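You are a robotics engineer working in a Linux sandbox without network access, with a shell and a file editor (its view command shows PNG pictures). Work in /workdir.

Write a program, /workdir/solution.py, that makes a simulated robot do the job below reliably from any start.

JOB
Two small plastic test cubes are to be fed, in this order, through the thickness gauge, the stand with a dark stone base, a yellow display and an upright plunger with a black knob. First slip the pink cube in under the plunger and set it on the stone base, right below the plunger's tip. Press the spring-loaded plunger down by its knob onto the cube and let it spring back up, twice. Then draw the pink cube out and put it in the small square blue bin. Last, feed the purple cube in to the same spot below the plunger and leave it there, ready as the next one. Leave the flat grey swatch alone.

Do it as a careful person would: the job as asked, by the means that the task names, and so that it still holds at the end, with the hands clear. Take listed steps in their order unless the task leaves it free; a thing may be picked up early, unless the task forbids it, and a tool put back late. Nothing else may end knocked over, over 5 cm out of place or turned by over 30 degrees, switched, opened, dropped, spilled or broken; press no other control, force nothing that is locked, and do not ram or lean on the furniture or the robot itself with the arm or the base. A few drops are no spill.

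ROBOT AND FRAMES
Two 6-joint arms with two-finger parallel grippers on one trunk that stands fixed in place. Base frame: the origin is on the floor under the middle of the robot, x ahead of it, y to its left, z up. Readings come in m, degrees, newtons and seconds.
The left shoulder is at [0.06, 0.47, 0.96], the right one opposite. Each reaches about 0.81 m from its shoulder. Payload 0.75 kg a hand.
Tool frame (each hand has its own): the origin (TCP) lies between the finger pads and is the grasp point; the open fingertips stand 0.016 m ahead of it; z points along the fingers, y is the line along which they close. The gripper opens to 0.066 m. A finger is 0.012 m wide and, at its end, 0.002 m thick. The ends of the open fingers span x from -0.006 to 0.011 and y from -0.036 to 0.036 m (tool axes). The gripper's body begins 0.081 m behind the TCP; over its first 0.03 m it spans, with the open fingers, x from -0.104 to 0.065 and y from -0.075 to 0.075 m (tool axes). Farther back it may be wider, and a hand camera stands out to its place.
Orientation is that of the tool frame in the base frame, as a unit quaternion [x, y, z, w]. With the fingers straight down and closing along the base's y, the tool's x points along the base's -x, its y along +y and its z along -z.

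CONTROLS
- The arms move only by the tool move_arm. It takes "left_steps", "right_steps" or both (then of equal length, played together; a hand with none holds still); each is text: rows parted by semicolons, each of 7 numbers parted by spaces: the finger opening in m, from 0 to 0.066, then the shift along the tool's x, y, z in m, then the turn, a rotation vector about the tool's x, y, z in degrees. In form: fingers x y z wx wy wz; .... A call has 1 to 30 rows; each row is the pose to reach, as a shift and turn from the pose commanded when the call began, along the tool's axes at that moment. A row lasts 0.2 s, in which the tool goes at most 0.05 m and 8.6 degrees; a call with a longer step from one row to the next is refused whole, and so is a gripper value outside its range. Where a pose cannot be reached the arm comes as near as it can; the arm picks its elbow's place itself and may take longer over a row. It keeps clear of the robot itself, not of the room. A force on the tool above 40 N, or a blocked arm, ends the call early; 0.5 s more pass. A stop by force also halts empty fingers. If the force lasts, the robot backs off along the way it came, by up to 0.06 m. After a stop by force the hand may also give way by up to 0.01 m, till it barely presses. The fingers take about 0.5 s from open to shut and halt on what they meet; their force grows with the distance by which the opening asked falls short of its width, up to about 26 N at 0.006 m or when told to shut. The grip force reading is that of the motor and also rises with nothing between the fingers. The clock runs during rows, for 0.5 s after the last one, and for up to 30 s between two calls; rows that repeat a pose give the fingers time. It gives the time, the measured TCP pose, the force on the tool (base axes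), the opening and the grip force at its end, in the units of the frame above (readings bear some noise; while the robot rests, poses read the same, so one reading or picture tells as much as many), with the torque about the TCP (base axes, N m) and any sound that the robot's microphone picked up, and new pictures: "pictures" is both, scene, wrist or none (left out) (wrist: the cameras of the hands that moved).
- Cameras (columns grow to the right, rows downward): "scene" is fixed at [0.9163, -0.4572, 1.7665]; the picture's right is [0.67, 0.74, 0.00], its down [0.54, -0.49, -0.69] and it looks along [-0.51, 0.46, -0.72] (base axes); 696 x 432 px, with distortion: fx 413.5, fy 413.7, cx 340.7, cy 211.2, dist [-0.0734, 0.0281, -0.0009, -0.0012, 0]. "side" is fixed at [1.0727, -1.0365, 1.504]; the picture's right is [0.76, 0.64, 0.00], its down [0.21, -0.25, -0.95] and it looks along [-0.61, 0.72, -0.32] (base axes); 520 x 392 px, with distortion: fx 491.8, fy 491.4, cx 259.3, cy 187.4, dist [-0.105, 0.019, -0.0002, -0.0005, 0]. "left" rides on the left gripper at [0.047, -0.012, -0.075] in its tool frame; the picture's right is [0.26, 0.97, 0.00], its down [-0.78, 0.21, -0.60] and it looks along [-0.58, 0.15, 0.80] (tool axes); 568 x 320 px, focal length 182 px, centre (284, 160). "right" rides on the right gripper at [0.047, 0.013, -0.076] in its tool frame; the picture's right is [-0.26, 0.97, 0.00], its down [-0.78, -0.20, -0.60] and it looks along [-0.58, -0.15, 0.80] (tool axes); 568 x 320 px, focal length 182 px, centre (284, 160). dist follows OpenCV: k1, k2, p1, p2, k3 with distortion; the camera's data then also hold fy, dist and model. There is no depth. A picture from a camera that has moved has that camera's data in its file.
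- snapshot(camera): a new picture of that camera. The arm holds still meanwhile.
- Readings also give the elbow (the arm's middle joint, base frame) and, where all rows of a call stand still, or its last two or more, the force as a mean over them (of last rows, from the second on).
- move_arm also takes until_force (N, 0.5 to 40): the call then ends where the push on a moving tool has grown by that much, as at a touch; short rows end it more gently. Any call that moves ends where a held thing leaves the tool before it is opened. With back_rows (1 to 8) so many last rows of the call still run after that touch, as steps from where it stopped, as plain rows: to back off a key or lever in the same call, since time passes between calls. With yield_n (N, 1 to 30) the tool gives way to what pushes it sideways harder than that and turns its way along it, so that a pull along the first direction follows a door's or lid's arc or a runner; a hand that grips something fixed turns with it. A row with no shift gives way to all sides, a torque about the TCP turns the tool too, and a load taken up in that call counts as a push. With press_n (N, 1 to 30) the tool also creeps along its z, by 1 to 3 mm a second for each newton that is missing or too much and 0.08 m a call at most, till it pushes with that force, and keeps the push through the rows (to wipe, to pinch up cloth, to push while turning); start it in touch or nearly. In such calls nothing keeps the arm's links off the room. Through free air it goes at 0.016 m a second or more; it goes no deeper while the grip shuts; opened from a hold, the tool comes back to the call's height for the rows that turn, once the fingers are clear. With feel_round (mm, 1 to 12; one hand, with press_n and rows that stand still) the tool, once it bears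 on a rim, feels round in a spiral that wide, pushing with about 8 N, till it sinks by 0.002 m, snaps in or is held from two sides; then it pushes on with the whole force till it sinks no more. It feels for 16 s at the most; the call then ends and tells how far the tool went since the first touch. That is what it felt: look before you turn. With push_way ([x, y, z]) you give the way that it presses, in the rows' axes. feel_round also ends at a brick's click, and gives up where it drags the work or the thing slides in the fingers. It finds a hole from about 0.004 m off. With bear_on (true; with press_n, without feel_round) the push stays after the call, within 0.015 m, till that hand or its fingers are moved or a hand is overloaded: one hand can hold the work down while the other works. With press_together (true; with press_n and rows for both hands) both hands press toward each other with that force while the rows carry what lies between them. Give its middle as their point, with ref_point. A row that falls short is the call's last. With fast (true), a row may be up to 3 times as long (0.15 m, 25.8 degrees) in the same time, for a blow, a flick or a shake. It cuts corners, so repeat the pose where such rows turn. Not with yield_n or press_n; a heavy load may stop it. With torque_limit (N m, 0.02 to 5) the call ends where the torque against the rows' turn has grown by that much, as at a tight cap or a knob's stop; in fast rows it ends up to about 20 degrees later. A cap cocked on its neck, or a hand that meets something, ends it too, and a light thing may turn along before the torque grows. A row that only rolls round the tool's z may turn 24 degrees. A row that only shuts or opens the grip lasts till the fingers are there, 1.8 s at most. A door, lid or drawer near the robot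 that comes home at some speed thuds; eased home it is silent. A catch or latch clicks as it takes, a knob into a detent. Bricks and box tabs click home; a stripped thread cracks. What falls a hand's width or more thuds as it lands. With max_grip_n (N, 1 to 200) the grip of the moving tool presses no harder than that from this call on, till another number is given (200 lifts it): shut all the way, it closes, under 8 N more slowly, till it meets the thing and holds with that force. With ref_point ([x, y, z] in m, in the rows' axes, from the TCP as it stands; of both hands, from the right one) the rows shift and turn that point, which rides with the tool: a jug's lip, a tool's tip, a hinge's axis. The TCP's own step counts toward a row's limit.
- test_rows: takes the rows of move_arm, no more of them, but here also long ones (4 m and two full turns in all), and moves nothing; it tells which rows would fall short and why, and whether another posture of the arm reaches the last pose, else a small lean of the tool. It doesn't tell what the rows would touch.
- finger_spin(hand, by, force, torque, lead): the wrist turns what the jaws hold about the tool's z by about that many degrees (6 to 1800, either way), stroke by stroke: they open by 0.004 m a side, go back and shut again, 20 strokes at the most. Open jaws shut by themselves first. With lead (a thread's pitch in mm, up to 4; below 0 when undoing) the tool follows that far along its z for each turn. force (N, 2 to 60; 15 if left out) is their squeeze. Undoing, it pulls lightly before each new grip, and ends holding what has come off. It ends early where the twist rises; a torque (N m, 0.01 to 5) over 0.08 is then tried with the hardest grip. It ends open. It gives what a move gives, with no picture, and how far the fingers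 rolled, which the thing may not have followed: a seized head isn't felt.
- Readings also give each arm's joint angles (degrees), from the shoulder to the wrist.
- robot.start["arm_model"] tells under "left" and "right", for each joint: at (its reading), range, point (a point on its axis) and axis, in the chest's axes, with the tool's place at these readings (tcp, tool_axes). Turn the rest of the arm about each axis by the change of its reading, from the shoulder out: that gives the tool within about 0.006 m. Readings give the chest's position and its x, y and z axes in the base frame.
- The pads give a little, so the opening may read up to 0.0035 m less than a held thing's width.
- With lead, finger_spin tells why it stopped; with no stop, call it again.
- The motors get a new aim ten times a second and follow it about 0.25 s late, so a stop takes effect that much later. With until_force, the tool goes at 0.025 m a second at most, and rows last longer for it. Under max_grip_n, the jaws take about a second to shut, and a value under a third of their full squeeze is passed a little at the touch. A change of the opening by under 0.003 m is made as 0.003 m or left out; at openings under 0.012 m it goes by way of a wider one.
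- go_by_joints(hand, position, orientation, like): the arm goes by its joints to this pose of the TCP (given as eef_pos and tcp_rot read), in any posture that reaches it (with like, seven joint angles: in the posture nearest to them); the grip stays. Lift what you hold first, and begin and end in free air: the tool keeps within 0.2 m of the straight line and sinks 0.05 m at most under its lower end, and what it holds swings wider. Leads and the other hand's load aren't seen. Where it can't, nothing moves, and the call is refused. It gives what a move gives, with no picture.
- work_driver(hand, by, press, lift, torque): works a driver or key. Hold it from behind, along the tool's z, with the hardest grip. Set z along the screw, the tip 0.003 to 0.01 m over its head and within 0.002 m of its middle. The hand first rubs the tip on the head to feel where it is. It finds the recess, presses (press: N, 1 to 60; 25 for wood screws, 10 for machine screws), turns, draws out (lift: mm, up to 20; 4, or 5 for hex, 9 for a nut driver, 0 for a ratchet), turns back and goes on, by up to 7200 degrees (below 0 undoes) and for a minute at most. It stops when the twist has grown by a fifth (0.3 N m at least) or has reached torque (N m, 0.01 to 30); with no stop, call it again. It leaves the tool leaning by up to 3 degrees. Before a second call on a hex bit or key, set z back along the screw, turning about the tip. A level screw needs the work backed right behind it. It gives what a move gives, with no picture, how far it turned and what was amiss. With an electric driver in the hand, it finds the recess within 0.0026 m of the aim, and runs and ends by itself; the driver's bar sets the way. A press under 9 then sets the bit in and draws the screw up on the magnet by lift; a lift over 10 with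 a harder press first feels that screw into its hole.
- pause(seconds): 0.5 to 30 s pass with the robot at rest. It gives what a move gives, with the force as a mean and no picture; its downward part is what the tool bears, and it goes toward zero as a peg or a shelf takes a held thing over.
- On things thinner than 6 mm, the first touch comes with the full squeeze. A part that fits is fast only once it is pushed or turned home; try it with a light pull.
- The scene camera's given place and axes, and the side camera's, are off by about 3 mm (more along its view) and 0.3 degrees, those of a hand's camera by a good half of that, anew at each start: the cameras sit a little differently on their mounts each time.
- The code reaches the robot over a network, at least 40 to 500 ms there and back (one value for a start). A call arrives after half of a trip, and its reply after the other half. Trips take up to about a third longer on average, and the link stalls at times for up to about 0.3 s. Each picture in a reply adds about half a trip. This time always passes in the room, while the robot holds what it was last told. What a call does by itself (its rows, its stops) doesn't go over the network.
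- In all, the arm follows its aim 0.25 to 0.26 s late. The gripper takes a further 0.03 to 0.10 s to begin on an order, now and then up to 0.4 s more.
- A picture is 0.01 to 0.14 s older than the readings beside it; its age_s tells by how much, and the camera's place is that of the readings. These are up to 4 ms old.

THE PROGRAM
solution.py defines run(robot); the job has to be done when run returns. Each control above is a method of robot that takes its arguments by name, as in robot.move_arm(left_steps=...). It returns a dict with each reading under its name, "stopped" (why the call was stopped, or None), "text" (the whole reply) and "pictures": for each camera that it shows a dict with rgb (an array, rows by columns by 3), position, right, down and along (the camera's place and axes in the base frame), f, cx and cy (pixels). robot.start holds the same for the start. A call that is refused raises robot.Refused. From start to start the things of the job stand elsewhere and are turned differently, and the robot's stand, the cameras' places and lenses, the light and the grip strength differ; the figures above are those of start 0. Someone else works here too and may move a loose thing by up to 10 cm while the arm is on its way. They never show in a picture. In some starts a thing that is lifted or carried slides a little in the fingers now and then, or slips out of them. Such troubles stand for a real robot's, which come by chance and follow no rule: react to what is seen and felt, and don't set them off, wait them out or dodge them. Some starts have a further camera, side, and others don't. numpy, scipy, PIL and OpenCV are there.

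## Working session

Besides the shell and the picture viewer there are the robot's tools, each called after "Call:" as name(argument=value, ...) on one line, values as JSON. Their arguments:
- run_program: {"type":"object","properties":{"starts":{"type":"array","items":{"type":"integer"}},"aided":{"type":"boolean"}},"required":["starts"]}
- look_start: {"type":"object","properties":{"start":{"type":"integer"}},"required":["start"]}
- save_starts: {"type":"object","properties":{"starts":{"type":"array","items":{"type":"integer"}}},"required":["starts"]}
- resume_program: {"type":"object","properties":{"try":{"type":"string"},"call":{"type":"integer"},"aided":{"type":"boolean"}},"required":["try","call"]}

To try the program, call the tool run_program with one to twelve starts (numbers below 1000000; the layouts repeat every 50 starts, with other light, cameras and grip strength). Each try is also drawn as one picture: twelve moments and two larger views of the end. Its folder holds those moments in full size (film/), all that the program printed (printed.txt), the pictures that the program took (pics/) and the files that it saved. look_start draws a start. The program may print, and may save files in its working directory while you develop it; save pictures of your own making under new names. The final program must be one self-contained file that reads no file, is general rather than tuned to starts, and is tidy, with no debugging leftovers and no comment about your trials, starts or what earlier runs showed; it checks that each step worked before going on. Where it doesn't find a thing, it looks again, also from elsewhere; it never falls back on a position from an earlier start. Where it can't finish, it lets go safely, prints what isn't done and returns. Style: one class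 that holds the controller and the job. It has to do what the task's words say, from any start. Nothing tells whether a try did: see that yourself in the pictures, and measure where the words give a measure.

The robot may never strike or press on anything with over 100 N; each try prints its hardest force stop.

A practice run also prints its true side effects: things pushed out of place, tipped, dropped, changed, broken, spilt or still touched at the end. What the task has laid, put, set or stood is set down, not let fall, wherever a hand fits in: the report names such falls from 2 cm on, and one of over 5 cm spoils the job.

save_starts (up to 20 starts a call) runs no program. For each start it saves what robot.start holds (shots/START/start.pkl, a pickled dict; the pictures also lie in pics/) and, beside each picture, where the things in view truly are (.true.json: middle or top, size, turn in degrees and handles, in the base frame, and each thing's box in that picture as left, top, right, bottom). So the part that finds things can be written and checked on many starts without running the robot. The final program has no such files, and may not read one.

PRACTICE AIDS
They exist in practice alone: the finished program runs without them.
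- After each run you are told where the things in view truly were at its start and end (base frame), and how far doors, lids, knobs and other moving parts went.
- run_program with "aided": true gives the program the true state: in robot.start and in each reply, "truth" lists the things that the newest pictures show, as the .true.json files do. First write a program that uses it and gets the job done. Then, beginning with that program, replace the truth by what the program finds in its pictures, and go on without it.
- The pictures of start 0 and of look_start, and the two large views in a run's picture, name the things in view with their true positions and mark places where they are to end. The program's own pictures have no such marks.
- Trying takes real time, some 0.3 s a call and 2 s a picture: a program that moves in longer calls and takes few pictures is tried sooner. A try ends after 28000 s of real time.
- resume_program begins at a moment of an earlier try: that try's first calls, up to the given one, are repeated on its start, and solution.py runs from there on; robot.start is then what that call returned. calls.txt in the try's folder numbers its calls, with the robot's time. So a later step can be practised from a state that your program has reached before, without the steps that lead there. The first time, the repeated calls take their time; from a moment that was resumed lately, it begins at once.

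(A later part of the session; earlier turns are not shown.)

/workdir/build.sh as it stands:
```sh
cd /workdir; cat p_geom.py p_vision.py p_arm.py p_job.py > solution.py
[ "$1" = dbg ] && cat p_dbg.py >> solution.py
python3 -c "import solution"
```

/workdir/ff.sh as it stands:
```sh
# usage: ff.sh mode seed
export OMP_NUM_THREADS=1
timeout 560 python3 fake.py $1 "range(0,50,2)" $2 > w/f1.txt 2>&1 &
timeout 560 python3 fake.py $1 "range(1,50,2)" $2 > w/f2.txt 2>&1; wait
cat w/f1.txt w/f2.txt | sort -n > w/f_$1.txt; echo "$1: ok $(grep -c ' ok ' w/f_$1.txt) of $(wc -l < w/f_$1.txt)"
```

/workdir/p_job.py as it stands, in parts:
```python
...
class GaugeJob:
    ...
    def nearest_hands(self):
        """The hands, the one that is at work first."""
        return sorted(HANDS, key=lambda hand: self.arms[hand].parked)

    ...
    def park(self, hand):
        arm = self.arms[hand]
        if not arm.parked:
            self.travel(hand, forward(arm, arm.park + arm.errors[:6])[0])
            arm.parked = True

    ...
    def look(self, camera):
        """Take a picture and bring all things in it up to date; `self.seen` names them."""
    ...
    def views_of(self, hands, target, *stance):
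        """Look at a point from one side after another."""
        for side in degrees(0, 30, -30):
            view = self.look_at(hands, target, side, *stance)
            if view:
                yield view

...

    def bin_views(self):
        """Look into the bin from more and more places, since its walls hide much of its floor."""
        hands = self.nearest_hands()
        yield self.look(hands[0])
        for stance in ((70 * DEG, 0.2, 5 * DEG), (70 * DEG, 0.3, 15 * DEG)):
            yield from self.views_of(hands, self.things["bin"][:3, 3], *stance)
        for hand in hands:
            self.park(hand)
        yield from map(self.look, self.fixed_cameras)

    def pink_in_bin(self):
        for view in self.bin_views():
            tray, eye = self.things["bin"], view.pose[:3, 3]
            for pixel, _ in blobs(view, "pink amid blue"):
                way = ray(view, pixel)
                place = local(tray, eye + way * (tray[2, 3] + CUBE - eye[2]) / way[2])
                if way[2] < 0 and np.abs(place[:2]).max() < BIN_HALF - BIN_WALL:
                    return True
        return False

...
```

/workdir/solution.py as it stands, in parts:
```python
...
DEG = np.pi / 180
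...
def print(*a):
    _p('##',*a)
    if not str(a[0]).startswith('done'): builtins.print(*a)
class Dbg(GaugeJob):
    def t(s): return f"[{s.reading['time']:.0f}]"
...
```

```bash
cd /workdir && python3 - <<'EOF'
s=open('p_job.py').read()
a=s[s.index('    def bin_views(self):'):s.index('    def pink_in_bin(self):')]
b='''    def bin_views(self):
        """Look into the bin from more and more places, since its walls hide much of its floor."""
        hands = self.nearest_hands()
        yield self.look(hands[0])
        for distance in (0.17, 0.25):
            yield from self.views_of(hands, self.things["bin"][:3, 3], 70 * DEG, distance, 2 * DEG)
        yield from map(self.look, self.fixed_cameras)
        for hand in hands:
            self.park(hand)
        yield from map(self.look, self.fixed_cameras)

'''
open('p_job.py','w').write(s.replace(a,b))
EOF
sh build.sh; python3 -m pyflakes solution.py 2>&1 | head; awk 'length>120{print FILENAME": "FNR": "length}' solution.py; grep -c '^class ' solution.py; grep -n -i -E 'debug|dbg|start [0-9]|trial|earlier|open\(|pickle|truth' solution.py
python3 - <<'EOF'
import ast,re
src=open('/workdir/solution.py').read(); t=ast.parse(src)
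names=[n.name for n in ast.walk(t) if isinstance(n,ast.FunctionDef)]+[x.id for n in t.body if isinstance(n,ast.Assign) for tg in n.targets for x in ast.walk(tg) if isinstance(x,ast.Name)]+[a.asname or a.name for n in t.body if isinstance(n,(ast.Import,ast.ImportFrom)) for a in n.names]
print('unused:',[n for n in names if len(re.findall(r'\b'+n+r'\b',src))<2], len(src.split('\n')))
EOF
sh ff.sh none 3
```

```text
python3.13: No module named pyflakes
1
unused: ['__init__'] 1516
none: ok 50 of 50
```

Call:
run_program(starts=[320,321,322,323,324,325,326,327,328,329,330,331])

```text
start 320: the program ran to its end; ended at 273 s after 172 calls; force stops 0; side effects: none; picture: runs/027_start320/film.png
truly, at the start (base frame, m): calibration cube middle [0.377, -0.03, 0.87], turned 93.0 degrees; thickness gauge anvil top [0.515, -0.007, 0.891], turned -90.0 degrees; thickness gauge plunger middle [0.511, -0.007, 1.077], slid to -0.0 (shut 0.0, open 0.055); printed tray middle [0.605, -0.219, 0.882], turned -4.0 degrees; calibration cube middle [0.387, -0.11, 0.87], turned -140.0 degrees
truly, at the end (base frame, m): calibration cube middle [0.607, -0.22, 0.874], turned 80.0 degrees; thickness gauge anvil top [0.515, -0.007, 0.891], turned -90.0 degrees; thickness gauge plunger middle [0.511, -0.007, 1.077], slid to -0.0 (shut 0.0, open 0.055); printed tray middle [0.606, -0.219, 0.882], turned -4.0 degrees; calibration cube middle [0.512, -0.007, 0.901], turned 180.0 degrees
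truly, parts that move: thickness gauge plunger slides from 0 (shut) to 55 (open) mm: -0 at the start, -0 to 35.6 on the way, -0 at the end; thickness gauge zero button slides from 0 (shut) to 5 (open) mm: -0 at the start, -0 to -0 on the way, -0 at the end; filament dryer start button slides from 0 (shut) to 5 (open) mm: -0 at the start, -0 to -0 on the way, -0 at the end; dryer heat dial turns from 0 (shut) to 120 (open) degrees: 0 at the start, 0 to 0 on the way, 0 at the end; filament dryer lid turns from 0 (shut) to 100 (open) degrees: -0 at the start, -0 to -0 on the way, -0 at the end; ultrasonic timer dial turns from 0 (shut) to 60 (open) degrees: 0 at the start, 0 to 0 on the way, 0 at the end; ultrasonic cleaner start button slides from 0 (shut) to 5 (open) mm: -0 at the start, -0 to -0 on the way, -0 at the end
done: set the pink cube under the plunger
done: press the plunger once
done: press the plunger a second time
done: put the pink cube in the bin
done: set the purple cube under the plunger

start 321: the program ran to its end; ended at 279 s after 178 calls; force stops 0; side effects: none; picture: runs/027_start321/film.png
truly, at the start (base frame, m): calibration cube middle [0.37, -0.008, 0.87], turned 71.0 degrees; thickness gauge anvil top [0.515, -0.007, 0.891], turned -90.0 degrees; thickness gauge plunger middle [0.511, -0.007, 1.077], slid to -0.0 (shut 0.0, open 0.055); printed tray middle [0.599, -0.175, 0.882], turned 18.0 degrees; calibration cube middle [0.38, -0.092, 0.87], turned -173.0 degrees
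truly, at the end (base frame, m): calibration cube middle [0.605, -0.173, 0.874], turned 101.0 degrees; thickness gauge anvil top [0.515, -0.007, 0.891], turned -90.0 degrees; thickness gauge plunger middle [0.511, -0.007, 1.077], slid to -0.0 (shut 0.0, open 0.055); printed tray middle [0.599, -0.175, 0.882], turned 19.0 degrees; calibration cube middle [0.514, -0.007, 0.901], turned 179.0 degrees
truly, parts that move: thickness gauge plunger slides from 0 (shut) to 55 (open) mm: -0 at the start, -0 to 35.7 on the way, -0 at the end; thickness gauge zero button slides from 0 (shut) to 5 (open) mm: -0 at the start, -0 to -0 on the way, -0 at the end; filament dryer start button slides from 0 (shut) to 5 (open) mm: -0 at the start, -0 to -0 on the way, -0 at the end; dryer heat dial turns from 0 (shut) to 120 (open) degrees: 0 at the start, 0 to 0 on the way, 0 at the end; filament dryer lid turns from 0 (shut) to 100 (open) degrees: -0 at the start, -0 to -0 on the way, -0 at the end; ultrasonic timer dial turns from 0 (shut) to 60 (open) degrees: 0 at the start, 0 to 0 on the way, 0 at the end; ultrasonic cleaner start button slides from 0 (shut) to 5 (open) mm: -0 at the start, -0 to -0 on the way, -0 at the end
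done: set the pink cube under the plunger
done: press the plunger once
done: press the plunger a second time
done: put the pink cube in the bin
done: set the purple cube under the plunger

start 322: the program ran to its end; ended at 267 s after 182 calls; force stops 0; side effects: none; picture: runs/027_start322/film.png
truly, at the start (base frame, m): calibration cube middle [0.394, -0.059, 0.87], turned -62.0 degrees; thickness gauge anvil top [0.519, 0.109, 0.891], turned -45.0 degrees; thickness gauge plunger middle [0.516, 0.106, 1.077], slid to -0.0 (shut 0.0, open 0.055); printed tray middle [0.646, -0.03, 0.882], turned 11.0 degrees; calibration cube middle [0.452, -0.016, 0.87], turned -1.0 degrees; filament dryer lid middle [0.53, 0.488, 1.008], turned to -0.0 degrees (shut 0.0, open 100.0); cable clip middle [0.473, 0.591, 1.346], turned 8.0 degrees; cable clip middle [0.521, 0.592, 1.346], turned -18.0 degrees; dryer heat dial middle [0.448, 0.346, 0.9], turned to 0.0 degrees (shut 0.0, open 120.0); hardware cabinet clips drawer middle [0.5, 0.638, 1.353], slid to 0.0 (shut 0.0, open 0.129); filament dryer middle [0.53, 0.49, 0.907], turned 0.0 degrees; filament dryer start button middle [0.518, 0.354, 0.905], slid to -0.0 (shut 0.0, open 0.005); calibration cube middle [0.581, 0.585, 1.349], turned 3.0 degrees; hardware cabinet belts drawer middle [0.5, 0.638, 1.425], slid to 0.0 (shut 0.0, open 0.129); calibration cube middle [0.613, 0.587, 1.349], turned -6.0 degrees; shaft coupler middle [0.467, 0.588, 1.495], turned 12.0 degrees
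truly, at the end (base frame, m): calibration cube middle [0.633, -0.041, 0.874], turned -16.0 degrees; thickness gauge anvil top [0.519, 0.109, 0.891], turned -45.0 degrees; thickness gauge plunger middle [0.516, 0.106, 1.077], slid to -0.0 (shut 0.0, open 0.055); printed tray middle [0.646, -0.03, 0.882], turned 11.0 degrees; calibration cube middle [0.518, 0.109, 0.901], turned -55.0 degrees; filament dryer lid middle [0.53, 0.488, 1.008], turned to -0.0 degrees (shut 0.0, open 100.0); dryer heat dial middle [0.448, 0.346, 0.9], turned to 0.0 degrees (shut 0.0, open 120.0); cable clip middle [0.473, 0.591, 1.346], turned 8.0 degrees; filament dryer start button middle [0.518, 0.354, 0.905], slid to -0.0 (shut 0.0, open 0.005); cable clip middle [0.521, 0.592, 1.346], turned -18.0 degrees; colour swatch middle [0.39, 0.2, 0.862], turned 90.0 degrees; filament dryer middle [0.53, 0.49, 0.907], turned 0.0 degrees; hardware cabinet clips drawer middle [0.5, 0.638, 1.353], slid to 0.0 (shut 0.0, open 0.129); shop rag middle [0.491, 0.255, 0.863], its own corners [[0.556, 0.19, 0.861], [0.557, 0.197, 0.862], [0.553, 0.196, 0.862], [0.546, 0.192, 0.863]], 26% lying open; calibration cube middle [0.581, 0.585, 1.349], turned 3.0 degrees; thickness gauge zero button middle [0.489, 0.079, 1.012], slid to -0.0 (shut 0.0, open 0.005)
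truly, parts that move: thickness gauge plunger slides from 0 (shut) to 55 (open) mm: -0 at the start, -0 to 35.7 on the way, -0 at the end; filament dryer lid turns from 0 (shut) to 100 (open) degrees: -0 at the start, -0 to -0 on the way, -0 at the end; dryer heat dial turns from 0 (shut) to 120 (open) degrees: 0 at the start, 0 to 0 on the way, 0 at the end; hardware cabinet clips drawer slides from 0 (shut) to 129 (open) mm: 0 at the start, 0 to 0 on the way, 0 at the end; filament dryer start button slides from 0 (shut) to 5 (open) mm: -0 at the start, -0 to -0 on the way, -0 at the end; hardware cabinet belts drawer slides from 0 (shut) to 129 (open) mm: 0 at the start, 0 to 0 on the way, 0 at the end; thickness gauge zero button slides from 0 (shut) to 5 (open) mm: -0 at the start, -0 to -0 on the way, -0 at the end; ultrasonic timer dial turns from 0 (shut) to 60 (open) degrees: 0 at the start, 0 to 0 on the way, 0 at the end
done: set the pink cube under the plunger
done: press the plunger once
done: press the plunger a second time
done: put the pink cube in the bin
done: set the purple cube under the plunger

start 323: the program ran to its end; ended at 334 s after 224 calls; force stops 0; side effects: none; picture: runs/027_start323/film.png
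truly, at the start (base frame, m): calibration cube middle [0.346, -0.01, 0.87], turned 158.0 degrees; thickness gauge anvil top [0.515, -0.007, 0.891], turned -90.0 degrees; thickness gauge plunger middle [0.511, -0.007, 1.077], slid to -0.0 (shut 0.0, open 0.055); printed tray middle [0.614, -0.235, 0.882], turned -157.0 degrees; calibration cube middle [0.332, -0.052, 0.87], turned 82.0 degrees
truly, at the end (base frame, m): calibration cube middle [0.614, -0.236, 0.874], turned -64.0 degrees; thickness gauge anvil top [0.515, -0.007, 0.891], turned -90.0 degrees; thickness gauge plunger middle [0.511, -0.007, 1.077], slid to -0.0 (shut 0.0, open 0.055); printed tray middle [0.614, -0.235, 0.882], turned -157.0 degrees; calibration cube middle [0.513, -0.007, 0.901], turned 0.0 degrees; colour swatch middle [0.488, 0.148, 0.862], turned 45.0 degrees; thickness gauge zero button middle [0.473, -0.007, 1.012], slid to -0.0 (shut 0.0, open 0.005)
truly, parts that move: thickness gauge plunger slides from 0 (shut) to 55 (open) mm: -0 at the start, -0 to 35.6 on the way, -0 at the end; dryer heat dial turns from 0 (shut) to 120 (open) degrees: 0 at the start, 0 to 0 on the way, 0 at the end; filament dryer start button slides from 0 (shut) to 5 (open) mm: -0 at the start, -0 to -0 on the way, -0 at the end; filament dryer lid turns from 0 (shut) to 100 (open) degrees: -0 at the start, -0 to -0 on the way, -0 at the end; thickness gauge zero button slides from 0 (shut) to 5 (open) mm: -0 at the start, -0 to -0 on the way, -0 at the end; ultrasonic timer dial turns from 0 (shut) to 60 (open) degrees: 0 at the start, 0 to 0 on the way, 0 at the end; ultrasonic cleaner start button slides from 0 (shut) to 5 (open) mm: -0 at the start, -0 to -0 on the way, -0 at the end
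done: set the pink cube under the plunger
done: press the plunger once
done: press the plunger a second time
done: put the pink cube in the bin
set the purple cube under the plunger: the purple cube isn't right below the tip
done: set the purple cube under the plunger

start 324: the program ran to its end; ended at 250 s after 173 calls; force stops 0; side effects: none; picture: runs/027_start324/film.png
truly, at the start (base frame, m): calibration cube middle [0.416, 0.064, 0.87], turned 19.0 degrees; thickness gauge anvil top [0.515, -0.007, 0.891], turned -90.0 degrees; thickness gauge plunger middle [0.511, -0.007, 1.077], slid to -0.0 (shut 0.0, open 0.055); printed tray middle [0.577, -0.206, 0.882], turned -15.0 degrees; calibration cube middle [0.395, -0.105, 0.87], turned -98.0 degrees
truly, at the end (base frame, m): calibration cube middle [0.58, -0.206, 0.874], turned -35.0 degrees; thickness gauge anvil top [0.515, -0.007, 0.891], turned -90.0 degrees; thickness gauge plunger middle [0.511, -0.007, 1.077], slid to -0.0 (shut 0.0, open 0.055); printed tray middle [0.577, -0.206, 0.882], turned -15.0 degrees; calibration cube middle [0.513, -0.008, 0.901], turned -103.0 degrees
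truly, parts that move: thickness gauge plunger slides from 0 (shut) to 55 (open) mm: -0 at the start, -0 to 35.6 on the way, -0 at the end; thickness gauge zero button slides from 0 (shut) to 5 (open) mm: -0 at the start, -0 to -0 on the way, -0 at the end; filament dryer start button slides from 0 (shut) to 5 (open) mm: -0 at the start, -0 to -0 on the way, -0 at the end; dryer heat dial turns from 0 (shut) to 120 (open) degrees: 0 at the start, 0 to 0 on the way, 0 at the end; filament dryer lid turns from 0 (shut) to 100 (open) degrees: -0 at the start, -0 to -0 on the way, -0 at the end; ultrasonic timer dial turns from 0 (shut) to 60 (open) degrees: 0 at the start, 0 to 0 on the way, 0 at the end; ultrasonic cleaner start button slides from 0 (shut) to 5 (open) mm: -0 at the start, -0 to -0 on the way, -0 at the end
done: set the pink cube under the plunger
done: press the plunger once
done: press the plunger a second time
done: put the pink cube in the bin
done: set the purple cube under the plunger

start 325: the program ran to its end; ended at 234 s after 158 calls; force stops 0; side effects: none; picture: runs/027_start325/film.png
truly, at the start (base frame, m): calibration cube middle [0.419, -0.083, 0.87], turned 138.0 degrees; thickness gauge anvil top [0.519, 0.009, 0.891], turned -45.0 degrees; thickness gauge plunger middle [0.516, 0.006, 1.077], slid to -0.0 (shut 0.0, open 0.055); printed tray middle [0.62, -0.115, 0.882], turned 90.0 degrees; calibration cube middle [0.445, -0.135, 0.87], turned -69.0 degrees; cable clip middle [0.473, 0.491, 1.346], turned 8.0 degrees; cable clip middle [0.475, 0.535, 1.346], turned 9.0 degrees; hardware cabinet clips drawer middle [0.5, 0.538, 1.353], slid to 0.0 (shut 0.0, open 0.129); filament dryer lid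 middle [0.53, 0.388, 1.008], turned to -0.0 degrees (shut 0.0, open 100.0); cable clip middle [0.521, 0.492, 1.346], turned -18.0 degrees; calibration cube middle [0.581, 0.485, 1.349], turned 3.0 degrees; hardware cabinet belts drawer middle [0.5, 0.538, 1.425], slid to 0.0 (shut 0.0, open 0.129); calibration cube middle [0.583, 0.527, 1.349], turned 12.0 degrees; filament dryer middle [0.53, 0.39, 0.907], turned 0.0 degrees; calibration cube middle [0.613, 0.487, 1.349], turned -6.0 degrees; dryer heat dial middle [0.448, 0.246, 0.9], turned to 0.0 degrees (shut 0.0, open 120.0)
truly, at the end (base frame, m): calibration cube middle [0.623, -0.113, 0.874], turned 106.0 degrees; thickness gauge anvil top [0.519, 0.009, 0.891], turned -45.0 degrees; thickness gauge plunger middle [0.516, 0.006, 1.077], slid to -0.0 (shut 0.0, open 0.055); printed tray middle [0.62, -0.115, 0.882], turned 90.0 degrees; calibration cube middle [0.52, 0.009, 0.901], turned -121.0 degrees; cable clip middle [0.473, 0.491, 1.346], turned 8.0 degrees; filament dryer lid middle [0.53, 0.388, 1.008], turned to -0.0 degrees (shut 0.0, open 100.0); cable clip middle [0.475, 0.535, 1.346], turned 9.0 degrees; cable clip middle [0.521, 0.492, 1.346], turned -18.0 degrees; hardware cabinet clips drawer middle [0.5, 0.538, 1.353], slid to 0.0 (shut 0.0, open 0.129); dryer heat dial middle [0.448, 0.246, 0.9], turned to 0.0 degrees (shut 0.0, open 120.0); filament dryer middle [0.53, 0.39, 0.907], turned 0.0 degrees; calibration cube middle [0.581, 0.485, 1.349], turned 3.0 degrees; hardware cabinet belts drawer middle [0.5, 0.538, 1.425], slid to 0.0 (shut 0.0, open 0.129); calibration cube middle [0.583, 0.527, 1.349], turned 12.0 degrees; filament dryer start button middle [0.518, 0.254, 0.905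], slid to -0.0 (shut 0.0, open 0.005)
truly, parts that move: thickness gauge plunger slides from 0 (shut) to 55 (open) mm: -0 at the start, -0 to 35.5 on the way, -0 at the end; hardware cabinet clips drawer slides from 0 (shut) to 129 (open) mm: 0 at the start, 0 to 0 on the way, 0 at the end; filament dryer lid turns from 0 (shut) to 100 (open) degrees: -0 at the start, -0 to -0 on the way, -0 at the end; hardware cabinet belts drawer slides from 0 (shut) to 129 (open) mm: 0 at the start, 0 to 0 on the way, 0 at the end; dryer heat dial turns from 0 (shut) to 120 (open) degrees: 0 at the start, 0 to 0 on the way, 0 at the end; filament dryer start button slides from 0 (shut) to 5 (open) mm: -0 at the start, -0 to -0 on the way, -0 at the end; thickness gauge zero button slides from 0 (shut) to 5 (open) mm: -0 at the start, -0 to -0 on the way, -0 at the end; ultrasonic timer dial turns from 0 (shut) to 60 (open) degrees: 0 at the start, 0 to 0 on the way, 0 at the end
done: set the pink cube under the plunger
done: press the plunger once
done: press the plunger a second time
done: put the pink cube in the bin
done: set the purple cube under the plunger

start 326: the program ran to its end; ended at 249 s after 166 calls; force stops 0; side effects: none; picture: runs/027_start326/film.png
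truly, at the start (base frame, m): calibration cube middle [0.384, -0.072, 0.87], turned 68.0 degrees; thickness gauge anvil top [0.469, 0.059, 0.891], turned -45.0 degrees; thickness gauge plunger middle [0.466, 0.056, 1.077], slid to -0.0 (shut 0.0, open 0.055); printed tray middle [0.667, -0.066, 0.882], turned 126.0 degrees; calibration cube middle [0.442, -0.068, 0.87], turned -159.0 degrees; cable clip middle [0.423, 0.541, 1.346], turned 8.0 degrees; filament dryer lid middle [0.48, 0.438, 1.008], turned to -0.0 degrees (shut 0.0, open 100.0); cable clip middle [0.471, 0.542, 1.346], turned -18.0 degrees; hardware cabinet clips drawer middle [0.45, 0.588, 1.353], slid to 0.0 (shut 0.0, open 0.129); calibration cube middle [0.531, 0.535, 1.349], turned 3.0 degrees; filament dryer middle [0.48, 0.44, 0.907], turned 0.0 degrees; hardware cabinet belts drawer middle [0.45, 0.588, 1.425], slid to 0.0 (shut 0.0, open 0.129); dryer heat dial middle [0.398, 0.296, 0.9], turned to 0.0 degrees (shut 0.0, open 120.0); calibration cube middle [0.563, 0.537, 1.349], turned -6.0 degrees; filament dryer start button middle [0.468, 0.304, 0.905], slid to -0.0 (shut 0.0, open 0.005); hardware cabinet cubes drawer middle [0.565, 0.588, 1.353], slid to 0.0 (shut 0.0, open 0.129)
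truly, at the end (base frame, m): calibration cube middle [0.655, -0.069, 0.874], turned 143.0 degrees; thickness gauge anvil top [0.469, 0.059, 0.891], turned -45.0 degrees; thickness gauge plunger middle [0.466, 0.056, 1.077], slid to -0.0 (shut 0.0, open 0.055); printed tray middle [0.667, -0.066, 0.882], turned 126.0 degrees; calibration cube middle [0.469, 0.06, 0.901], turned 166.0 degrees; cable clip middle [0.423, 0.541, 1.346], turned 8.0 degrees; filament dryer lid middle [0.48, 0.438, 1.008], turned to -0.0 degrees (shut 0.0, open 100.0); cable clip middle [0.471, 0.542, 1.346], turned -18.0 degrees; hardware cabinet clips drawer middle [0.45, 0.588, 1.353], slid to 0.0 (shut 0.0, open 0.129); calibration cube middle [0.531, 0.535, 1.349], turned 3.0 degrees; filament dryer middle [0.48, 0.44, 0.907], turned 0.0 degrees; hardware cabinet belts drawer middle [0.45, 0.588, 1.425], slid to 0.0 (shut 0.0, open 0.129); dryer heat dial middle [0.398, 0.296, 0.9], turned to 0.0 degrees (shut 0.0, open 120.0); calibration cube middle [0.563, 0.537, 1.349], turned -6.0 degrees; filament dryer start button middle [0.468, 0.304, 0.905], slid to -0.0 (shut 0.0, open 0.005); hardware cabinet cubes drawer middle [0.565, 0.588, 1.353], slid to 0.0 (shut 0.0, open 0.129)
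truly, parts that move: thickness gauge plunger slides from 0 (shut) to 55 (open) mm: -0 at the start, -0 to 35.6 on the way, -0 at the end; filament dryer lid turns from 0 (shut) to 100 (open) degrees: -0 at the start, -0 to -0 on the way, -0 at the end; hardware cabinet clips drawer slides from 0 (shut) to 129 (open) mm: 0 at the start, 0 to 0 on the way, 0 at the end; hardware cabinet belts drawer slides from 0 (shut) to 129 (open) mm: 0 at the start, 0 to 0 on the way, 0 at the end; dryer heat dial turns from 0 (shut) to 120 (open) degrees: 0 at the start, 0 to 0 on the way, 0 at the end; filament dryer start button slides from 0 (shut) to 5 (open) mm: -0 at the start, -0 to -0 on the way, -0 at the end; hardware cabinet cubes drawer slides from 0 (shut) to 129 (open) mm: 0 at the start, 0 to 0 on the way, 0 at the end; thickness gauge zero button slides from 0 (shut) to 5 (open) mm: -0 at the start, -0 to -0 on the way, -0 at the end
done: set the pink cube under the plunger
done: press the plunger once
done: press the plunger a second time
done: put the pink cube in the bin
done: set the purple cube under the plunger

start 327: the program ran to its end; ended at 267 s after 170 calls; force stops 0; side effects: none; picture: runs/027_start327/film.png
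truly, at the start (base frame, m): calibration cube middle [0.361, 0.016, 0.87], turned 58.0 degrees; thickness gauge anvil top [0.515, -0.007, 0.891], turned -90.0 degrees; thickness gauge plunger middle [0.511, -0.007, 1.077], slid to -0.0 (shut 0.0, open 0.055); printed tray middle [0.603, -0.189, 0.882], turned 103.0 degrees; calibration cube middle [0.337, -0.04, 0.87], turned -20.0 degrees
truly, at the end (base frame, m): calibration cube middle [0.607, -0.189, 0.874], turned -160.0 degrees; thickness gauge anvil top [0.515, -0.007, 0.891], turned -90.0 degrees; thickness gauge plunger middle [0.511, -0.007, 1.077], slid to -0.0 (shut 0.0, open 0.055); printed tray middle [0.603, -0.19, 0.882], turned 104.0 degrees; calibration cube middle [0.516, -0.008, 0.901], turned 0.0 degrees; colour swatch middle [0.488, 0.148, 0.862], turned 45.0 degrees; thickness gauge zero button middle [0.473, -0.007, 1.012], slid to -0.0 (shut 0.0, open 0.005)
truly, parts that move: thickness gauge plunger slides from 0 (shut) to 55 (open) mm: -0 at the start, -0 to 35.6 on the way, -0 at the end; thickness gauge zero button slides from 0 (shut) to 5 (open) mm: -0 at the start, -0 to -0 on the way, -0 at the end; dryer heat dial turns from 0 (shut) to 120 (open) degrees: 0 at the start, 0 to 0 on the way, 0 at the end; filament dryer start button slides from 0 (shut) to 5 (open) mm: -0 at the start, -0 to -0 on the way, -0 at the end; filament dryer lid turns from 0 (shut) to 100 (open) degrees: -0 at the start, -0 to -0 on the way, -0 at the end; ultrasonic timer dial turns from 0 (shut) to 60 (open) degrees: 0 at the start, 0 to 0 on the way, 0 at the end; ultrasonic cleaner start button slides from 0 (shut) to 5 (open) mm: -0 at the start, -0 to -0 on the way, -0 at the end
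done: set the pink cube under the plunger
done: press the plunger once
done: press the plunger a second time
done: put the pink cube in the bin
done: set the purple cube under the plunger

start 328: the program ran to its end; ended at 236 s after 169 calls; force stops 0; side effects: none; picture: runs/027_start328/film.png
truly, at the start (base frame, m): calibration cube middle [0.341, 0.024, 0.87], turned 124.0 degrees; thickness gauge anvil top [0.469, 0.109, 0.891], turned -45.0 degrees; thickness gauge plunger middle [0.466, 0.106, 1.077], slid to -0.0 (shut 0.0, open 0.055); printed tray middle [0.663, 0.041, 0.882], turned -110.0 degrees; calibration cube middle [0.428, 0.008, 0.87], turned 140.0 degrees; filament dryer lid middle [0.48, 0.488, 1.008], turned to -0.0 degrees (shut 0.0, open 100.0); cable clip middle [0.423, 0.591, 1.346], turned 8.0 degrees; cable clip middle [0.425, 0.635, 1.346], turned 9.0 degrees; cable clip middle [0.471, 0.592, 1.346], turned -18.0 degrees; hardware cabinet clips drawer middle [0.45, 0.638, 1.353], slid to 0.0 (shut 0.0, open 0.129); dryer heat dial middle [0.398, 0.346, 0.9], turned to 0.0 degrees (shut 0.0, open 120.0); filament dryer middle [0.48, 0.49, 0.907], turned 0.0 degrees; calibration cube middle [0.531, 0.585, 1.349], turned 3.0 degrees; filament dryer start button middle [0.468, 0.354, 0.905], slid to -0.0 (shut 0.0, open 0.005); calibration cube middle [0.533, 0.627, 1.349], turned 12.0 degrees; calibration cube middle [0.563, 0.587, 1.349], turned -6.0 degrees
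truly, at the end (base frame, m): calibration cube middle [0.68, 0.018, 0.874], turned -53.0 degrees; thickness gauge anvil top [0.469, 0.109, 0.891], turned -45.0 degrees; thickness gauge plunger middle [0.466, 0.106, 1.077], slid to -0.0 (shut 0.0, open 0.055); printed tray middle [0.663, 0.041, 0.882], turned -110.0 degrees; calibration cube middle [0.469, 0.109, 0.901], turned 125.0 degrees; filament dryer lid middle [0.48, 0.488, 1.008], turned to -0.0 degrees (shut 0.0, open 100.0); cable clip middle [0.423, 0.591, 1.346], turned 8.0 degrees; cable clip middle [0.425, 0.635, 1.346], turned 9.0 degrees; cable clip middle [0.471, 0.592, 1.346], turned -18.0 degrees; hardware cabinet clips drawer middle [0.45, 0.638, 1.353], slid to 0.0 (shut 0.0, open 0.129); dryer heat dial middle [0.398, 0.346, 0.9], turned to 0.0 degrees (shut 0.0, open 120.0); filament dryer middle [0.48, 0.49, 0.907], turned 0.0 degrees; calibration cube middle [0.531, 0.585, 1.349], turned 3.0 degrees; filament dryer start button middle [0.468, 0.354, 0.905], slid to -0.0 (shut 0.0, open 0.005); calibration cube middle [0.533, 0.627, 1.349], turned 12.0 degrees; calibration cube middle [0.563, 0.587, 1.349], turned -6.0 degrees
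truly, parts that move: thickness gauge plunger slides from 0 (shut) to 55 (open) mm: -0 at the start, -0 to 35.6 on the way, -0 at the end; filament dryer lid turns from 0 (shut) to 100 (open) degrees: -0 at the start, -0 to -0 on the way, -0 at the end; hardware cabinet clips drawer slides from 0 (shut) to 129 (open) mm: 0 at the start, 0 to 0 on the way, 0 at the end; dryer heat dial turns from 0 (shut) to 120 (open) degrees: 0 at the start, 0 to 0 on the way, 0 at the end; filament dryer start button slides from 0 (shut) to 5 (open) mm: -0 at the start, -0 to -0 on the way, -0 at the end; thickness gauge zero button slides from 0 (shut) to 5 (open) mm: -0 at the start, -0 to -0 on the way, -0 at the end
done: set the pink cube under the plunger
done: press the plunger once
done: press the plunger a second time
done: put the pink cube in the bin
done: set the purple cube under the plunger

start 329: the program ran to its end; ended at 241 s after 165 calls; force stops 0; side effects: none; picture: runs/027_start329/film.png
truly, at the start (base frame, m): calibration cube middle [0.376, -0.04, 0.87], turned 174.0 degrees; thickness gauge anvil top [0.469, 0.059, 0.891], turned -45.0 degrees; thickness gauge plunger middle [0.466, 0.056, 1.077], slid to -0.0 (shut 0.0, open 0.055); printed tray middle [0.643, -0.057, 0.882], turned 129.0 degrees; calibration cube middle [0.442, -0.04, 0.87], turned -11.0 degrees; cable clip middle [0.423, 0.541, 1.346], turned 8.0 degrees; filament dryer lid middle [0.48, 0.438, 1.008], turned to -0.0 degrees (shut 0.0, open 100.0); cable clip middle [0.471, 0.542, 1.346], turned -18.0 degrees; hardware cabinet clips drawer middle [0.45, 0.588, 1.353], slid to 0.0 (shut 0.0, open 0.129); calibration cube middle [0.531, 0.535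, 1.349], turned 3.0 degrees; filament dryer middle [0.48, 0.44, 0.907], turned 0.0 degrees; dryer heat dial middle [0.398, 0.296, 0.9], turned to 0.0 degrees (shut 0.0, open 120.0); hardware cabinet belts drawer middle [0.45, 0.588, 1.425], slid to 0.0 (shut 0.0, open 0.129); calibration cube middle [0.563, 0.537, 1.349], turned -6.0 degrees; filament dryer start button middle [0.468, 0.304, 0.905], slid to -0.0 (shut 0.0, open 0.005); hardware cabinet cubes drawer middle [0.565, 0.588, 1.353], slid to 0.0 (shut 0.0, open 0.129)
truly, at the end (base frame, m): calibration cube middle [0.612, -0.052, 0.874], turned -62.0 degrees; thickness gauge anvil top [0.469, 0.059, 0.891], turned -45.0 degrees; thickness gauge plunger middle [0.466, 0.056, 1.077], slid to -0.0 (shut 0.0, open 0.055); printed tray middle [0.643, -0.057, 0.882], turned 129.0 degrees; calibration cube middle [0.469, 0.057, 0.901], turned -5.0 degrees; cable clip middle [0.423, 0.541, 1.346], turned 8.0 degrees; filament dryer lid middle [0.48, 0.438, 1.008], turned to -0.0 degrees (shut 0.0, open 100.0); cable clip middle [0.471, 0.542, 1.346], turned -18.0 degrees; hardware cabinet clips drawer middle [0.45, 0.588, 1.353], slid to 0.0 (shut 0.0, open 0.129); calibration cube middle [0.531, 0.535, 1.349], turned 3.0 degrees; filament dryer middle [0.48, 0.44, 0.907], turned 0.0 degrees; dryer heat dial middle [0.398, 0.296, 0.9], turned to 0.0 degrees (shut 0.0, open 120.0); hardware cabinet belts drawer middle [0.45, 0.588, 1.425], slid to 0.0 (shut 0.0, open 0.129); calibration cube middle [0.563, 0.537, 1.349], turned -6.0 degrees; filament dryer start button middle [0.468, 0.304, 0.905], slid to -0.0 (shut 0.0, open 0.005); hardware cabinet cubes drawer middle [0.565, 0.588, 1.353], slid to 0.0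 (shut 0.0, open 0.129)
truly, parts that move: thickness gauge plunger slides from 0 (shut) to 55 (open) mm: -0 at the start, -0 to 35.6 on the way, -0 at the end; filament dryer lid turns from 0 (shut) to 100 (open) degrees: -0 at the start, -0 to -0 on the way, -0 at the end; hardware cabinet clips drawer slides from 0 (shut) to 129 (open) mm: 0 at the start, 0 to 0 on the way, 0 at the end; dryer heat dial turns from 0 (shut) to 120 (open) degrees: 0 at the start, 0 to 0 on the way, 0 at the end; hardware cabinet belts drawer slides from 0 (shut) to 129 (open) mm: 0 at the start, 0 to 0 on the way, 0 at the end; filament dryer start button slides from 0 (shut) to 5 (open) mm: -0 at the start, -0 to -0 on the way, -0 at the end; hardware cabinet cubes drawer slides from 0 (shut) to 129 (open) mm: 0 at the start, 0 to 0 on the way, 0 at the end; thickness gauge zero button slides from 0 (shut) to 5 (open) mm: -0 at the start, -0 to -0 on the way, -0 at the end
done: set the pink cube under the plunger
done: press the plunger once
done: press the plunger a second time
done: put the pink cube in the bin
done: set the purple cube under the plunger

start 330: the program ran to its end; ended at 267 s after 184 calls; force stops 0; side effects: none; picture: runs/027_start330/film.png
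truly, at the start (base frame, m): calibration cube middle [0.377, 0.032, 0.87], turned -41.0 degrees; thickness gauge anvil top [0.515, -0.007, 0.891], turned -90.0 degrees; thickness gauge plunger middle [0.511, -0.007, 1.077], slid to -0.0 (shut 0.0, open 0.055); printed tray middle [0.566, -0.249, 0.882], turned 27.0 degrees; calibration cube middle [0.355, -0.062, 0.87], turned -21.0 degrees
truly, at the end (base frame, m): calibration cube middle [0.568, -0.251, 0.874], turned 111.0 degrees; thickness gauge anvil top [0.515, -0.007, 0.891], turned -90.0 degrees; thickness gauge plunger middle [0.511, -0.007, 1.077], slid to -0.0 (shut 0.0, open 0.055); printed tray middle [0.567, -0.249, 0.882], turned 27.0 degrees; calibration cube middle [0.514, -0.008, 0.901], turned 1.0 degrees; colour swatch middle [0.488, 0.148, 0.862], turned 45.0 degrees
truly, parts that move: thickness gauge plunger slides from 0 (shut) to 55 (open) mm: -0 at the start, -0 to 35.6 on the way, -0 at the end; thickness gauge zero button slides from 0 (shut) to 5 (open) mm: -0 at the start, -0 to -0 on the way, -0 at the end; dryer heat dial turns from 0 (shut) to 120 (open) degrees: 0 at the start, 0 to 0 on the way, 0 at the end; filament dryer start button slides from 0 (shut) to 5 (open) mm: -0 at the start, -0 to -0 on the way, -0 at the end; filament dryer lid turns from 0 (shut) to 100 (open) degrees: -0 at the start, -0 to -0 on the way, -0 at the end; ultrasonic timer dial turns from 0 (shut) to 60 (open) degrees: 0 at the start, 0 to 0 on the way, 0 at the end
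done: set the pink cube under the plunger
done: press the plunger once
done: press the plunger a second time
done: put the pink cube in the bin
done: set the purple cube under the plunger

start 331: the program ran to its end; ended at 282 s after 180 calls; force stops 0; side effects: none; picture: runs/027_start331/film.png
truly, at the start (base frame, m): calibration cube middle [0.353, -0.082, 0.87], turned 174.0 degrees; thickness gauge anvil top [0.469, 0.059, 0.891], turned -45.0 degrees; thickness gauge plunger middle [0.466, 0.056, 1.077], slid to -0.0 (shut 0.0, open 0.055); printed tray middle [0.68, -0.077, 0.882], turned 80.0 degrees; calibration cube middle [0.432, -0.051, 0.87], turned -39.0 degrees; cable clip middle [0.423, 0.541, 1.346], turned 8.0 degrees; filament dryer lid middle [0.48, 0.438, 1.008], turned to -0.0 degrees (shut 0.0, open 100.0); cable clip middle [0.471, 0.542, 1.346], turned -18.0 degrees; hardware cabinet clips drawer middle [0.45, 0.588, 1.353], slid to 0.0 (shut 0.0, open 0.129); calibration cube middle [0.531, 0.535, 1.349], turned 3.0 degrees; filament dryer middle [0.48, 0.44, 0.907], turned 0.0 degrees; dryer heat dial middle [0.398, 0.296, 0.9], turned to 0.0 degrees (shut 0.0, open 120.0); hardware cabinet belts drawer middle [0.45, 0.588, 1.425], slid to 0.0 (shut 0.0, open 0.129); calibration cube middle [0.563, 0.537, 1.349], turned -6.0 degrees; filament dryer start button middle [0.468, 0.304, 0.905], slid to -0.0 (shut 0.0, open 0.005); hardware cabinet cubes drawer middle [0.565, 0.588, 1.353], slid to 0.0 (shut 0.0, open 0.129)
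truly, at the end (base frame, m): calibration cube middle [0.688, -0.082, 0.874], turned -165.0 degrees; thickness gauge anvil top [0.469, 0.059, 0.891], turned -45.0 degrees; thickness gauge plunger middle [0.466, 0.056, 1.077], slid to -0.0 (shut 0.0, open 0.055); printed tray middle [0.68, -0.077, 0.882], turned 80.0 degrees; calibration cube middle [0.471, 0.06, 0.901], turned 35.0 degrees; cable clip middle [0.423, 0.541, 1.346], turned 8.0 degrees; filament dryer lid middle [0.48, 0.438, 1.008], turned to -0.0 degrees (shut 0.0, open 100.0); cable clip middle [0.471, 0.542, 1.346], turned -18.0 degrees; hardware cabinet clips drawer middle [0.45, 0.588, 1.353], slid to 0.0 (shut 0.0, open 0.129); calibration cube middle [0.531, 0.535, 1.349], turned 3.0 degrees; filament dryer middle [0.48, 0.44, 0.907], turned 0.0 degrees; dryer heat dial middle [0.398, 0.296, 0.9], turned to 0.0 degrees (shut 0.0, open 120.0); hardware cabinet belts drawer middle [0.45, 0.588, 1.425], slid to 0.0 (shut 0.0, open 0.129); calibration cube middle [0.563, 0.537, 1.349], turned -6.0 degrees; filament dryer start button middle [0.468, 0.304, 0.905], slid to -0.0 (shut 0.0, open 0.005); hardware cabinet cubes drawer middle [0.565, 0.588, 1.353], slid to 0.0 (shut 0.0, open 0.129)
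truly, parts that move: thickness gauge plunger slides from 0 (shut) to 55 (open) mm: -0 at the start, -0 to 35.6 on the way, -0 at the end; filament dryer lid turns from 0 (shut) to 100 (open) degrees: -0 at the start, -0 to -0 on the way, -0 at the end; hardware cabinet clips drawer slides from 0 (shut) to 129 (open) mm: 0 at the start, 0 to 0 on the way, 0 at the end; dryer heat dial turns from 0 (shut) to 120 (open) degrees: 0 at the start, 0 to 0 on the way, 0 at the end; hardware cabinet belts drawer slides from 0 (shut) to 129 (open) mm: 0 at the start, 0 to 0 on the way, 0 at the end; filament dryer start button slides from 0 (shut) to 5 (open) mm: -0 at the start, -0 to -0 on the way, -0 at the end; hardware cabinet cubes drawer slides from 0 (shut) to 129 (open) mm: 0 at the start, 0 to 0 on the way, 0 at the end; thickness gauge zero button slides from 0 (shut) to 5 (open) mm: -0 at the start, -0 to -0 on the way, -0 at the end
done: set the pink cube under the plunger
done: press the plunger once
done: press the plunger a second time
done: put the pink cube in the bin
done: set the purple cube under the plunger
```

View /workdir/runs/027_start323/film.png

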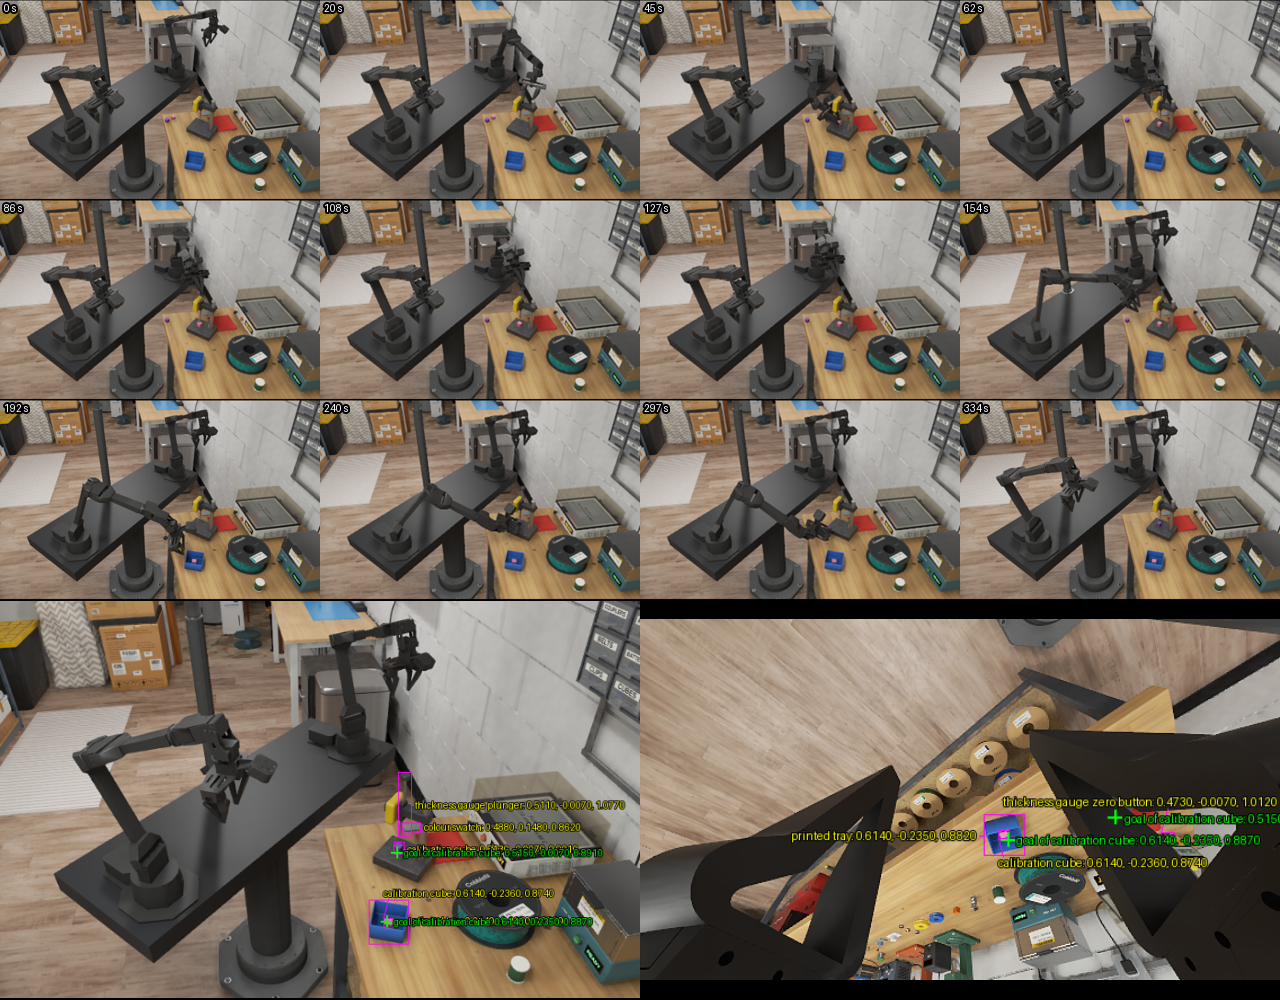

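View /workdir/runs/027_start328/film.png

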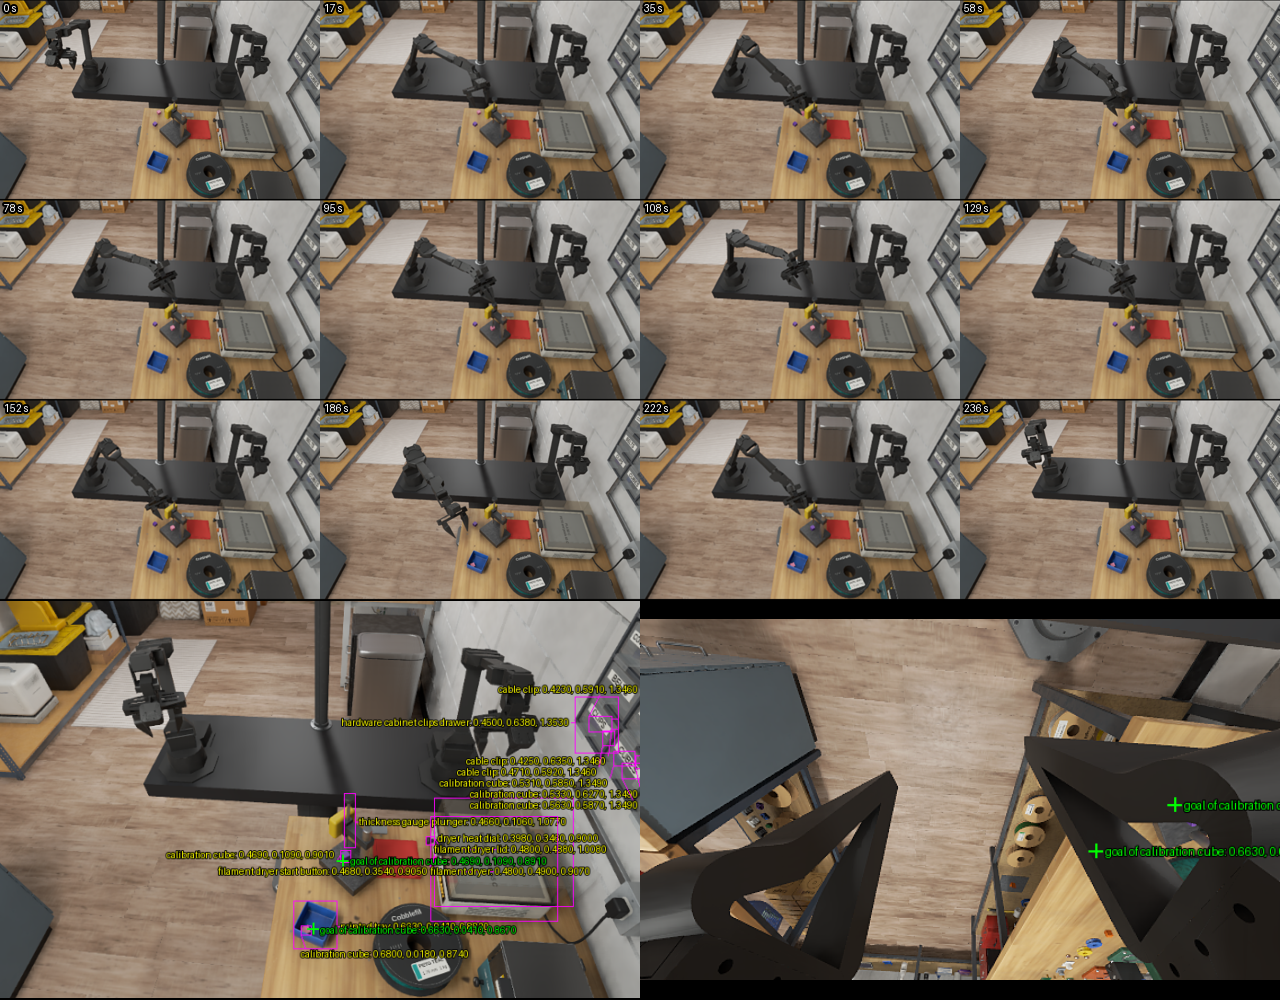

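```bash
cd /workdir && ls runs/027_start323 && cat p_geom.py p_vision.py p_arm.py p_job.py | cmp - solution.py && echo "clean build in place"; grep -h -i -o -E 'thud[a-z]*|click[a-z]*|left the tool|slipp[a-z]*' runs/027_*/calls.txt runs/027_*/printed.txt | sort | uniq -c; grep -n '#' solution.py | cut -c1-150
```

```text
calls.txt
film
film.png
pics
printed.txt
solution.py
clean build in place
23:# The things, each in its own frame. The gauge's origin is on the stone under
24:# the plunger's tip, with x toward the column and z up. Boxes are (low, high).
51:# ---------------------------------------------------------------- geometry
109:# ------------------------------------------------------------------ vision
111:# Colours, as polygons in the plane (log of red over green, log of blue over green).
119:# Mixes of red, green and blue that fall off when going outward across an edge.
375:        rim = scan.weights > CREASE_WEIGHT  # blur widens or narrows the whole outline a little
434:# --------------------------------------------------------------------- arm
436:# Joints: waist, shoulder, elbow, forearm roll, wrist pitch, wrist roll. The limits keep
437:# off the ends of the ranges, the stretched elbow and the straight wrist.
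442:# How far the command leads a joint that moves down its range (first row) or up it.
533:# A finger's cross-sections in the tool frame: z, then the range of x and of y from the pad.
566:# --------------------------------------------------------------------- job
571:# Room, in the gauge's frame, that is left to the flat and to the tall other things on the bench.
580:# Ways to grip: opening, the cube's place beside and ahead of the grip point, and cost.
613:    # A cube that is poised nearly above its edge rolls the whole way; a flatter one mostly skids.
633:            arm.aim = inverse(arm, self.read_pose(hand))  # the joint angles last commanded
637:            arm.errors = np.zeros(9)  # offsets of the joints, then of the camera on its mount
639:            arm.cube, arm.held = None, None  # name and tool-frame pose of the cube in the fingers
640:            arm.exit = None  # height to rise to and pose to go to, to get out of a tight place
641:            arm.snags = []  # postures in which the arm was stopped
649:    # ---- where the hands are
674:    # ---- moving
854:        if arm.cube:  # carry it low and near the gauge, so that it stays on the bench if it slips
869:    # ---- seeing
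904:        # The other things' places were measured against the gauge, so they shift with it.
1105:    # ---- taking cubes and setting them down
1242:    # ---- the gauge
1373:    # ---- the bin
1467:    # ---- the whole job
```

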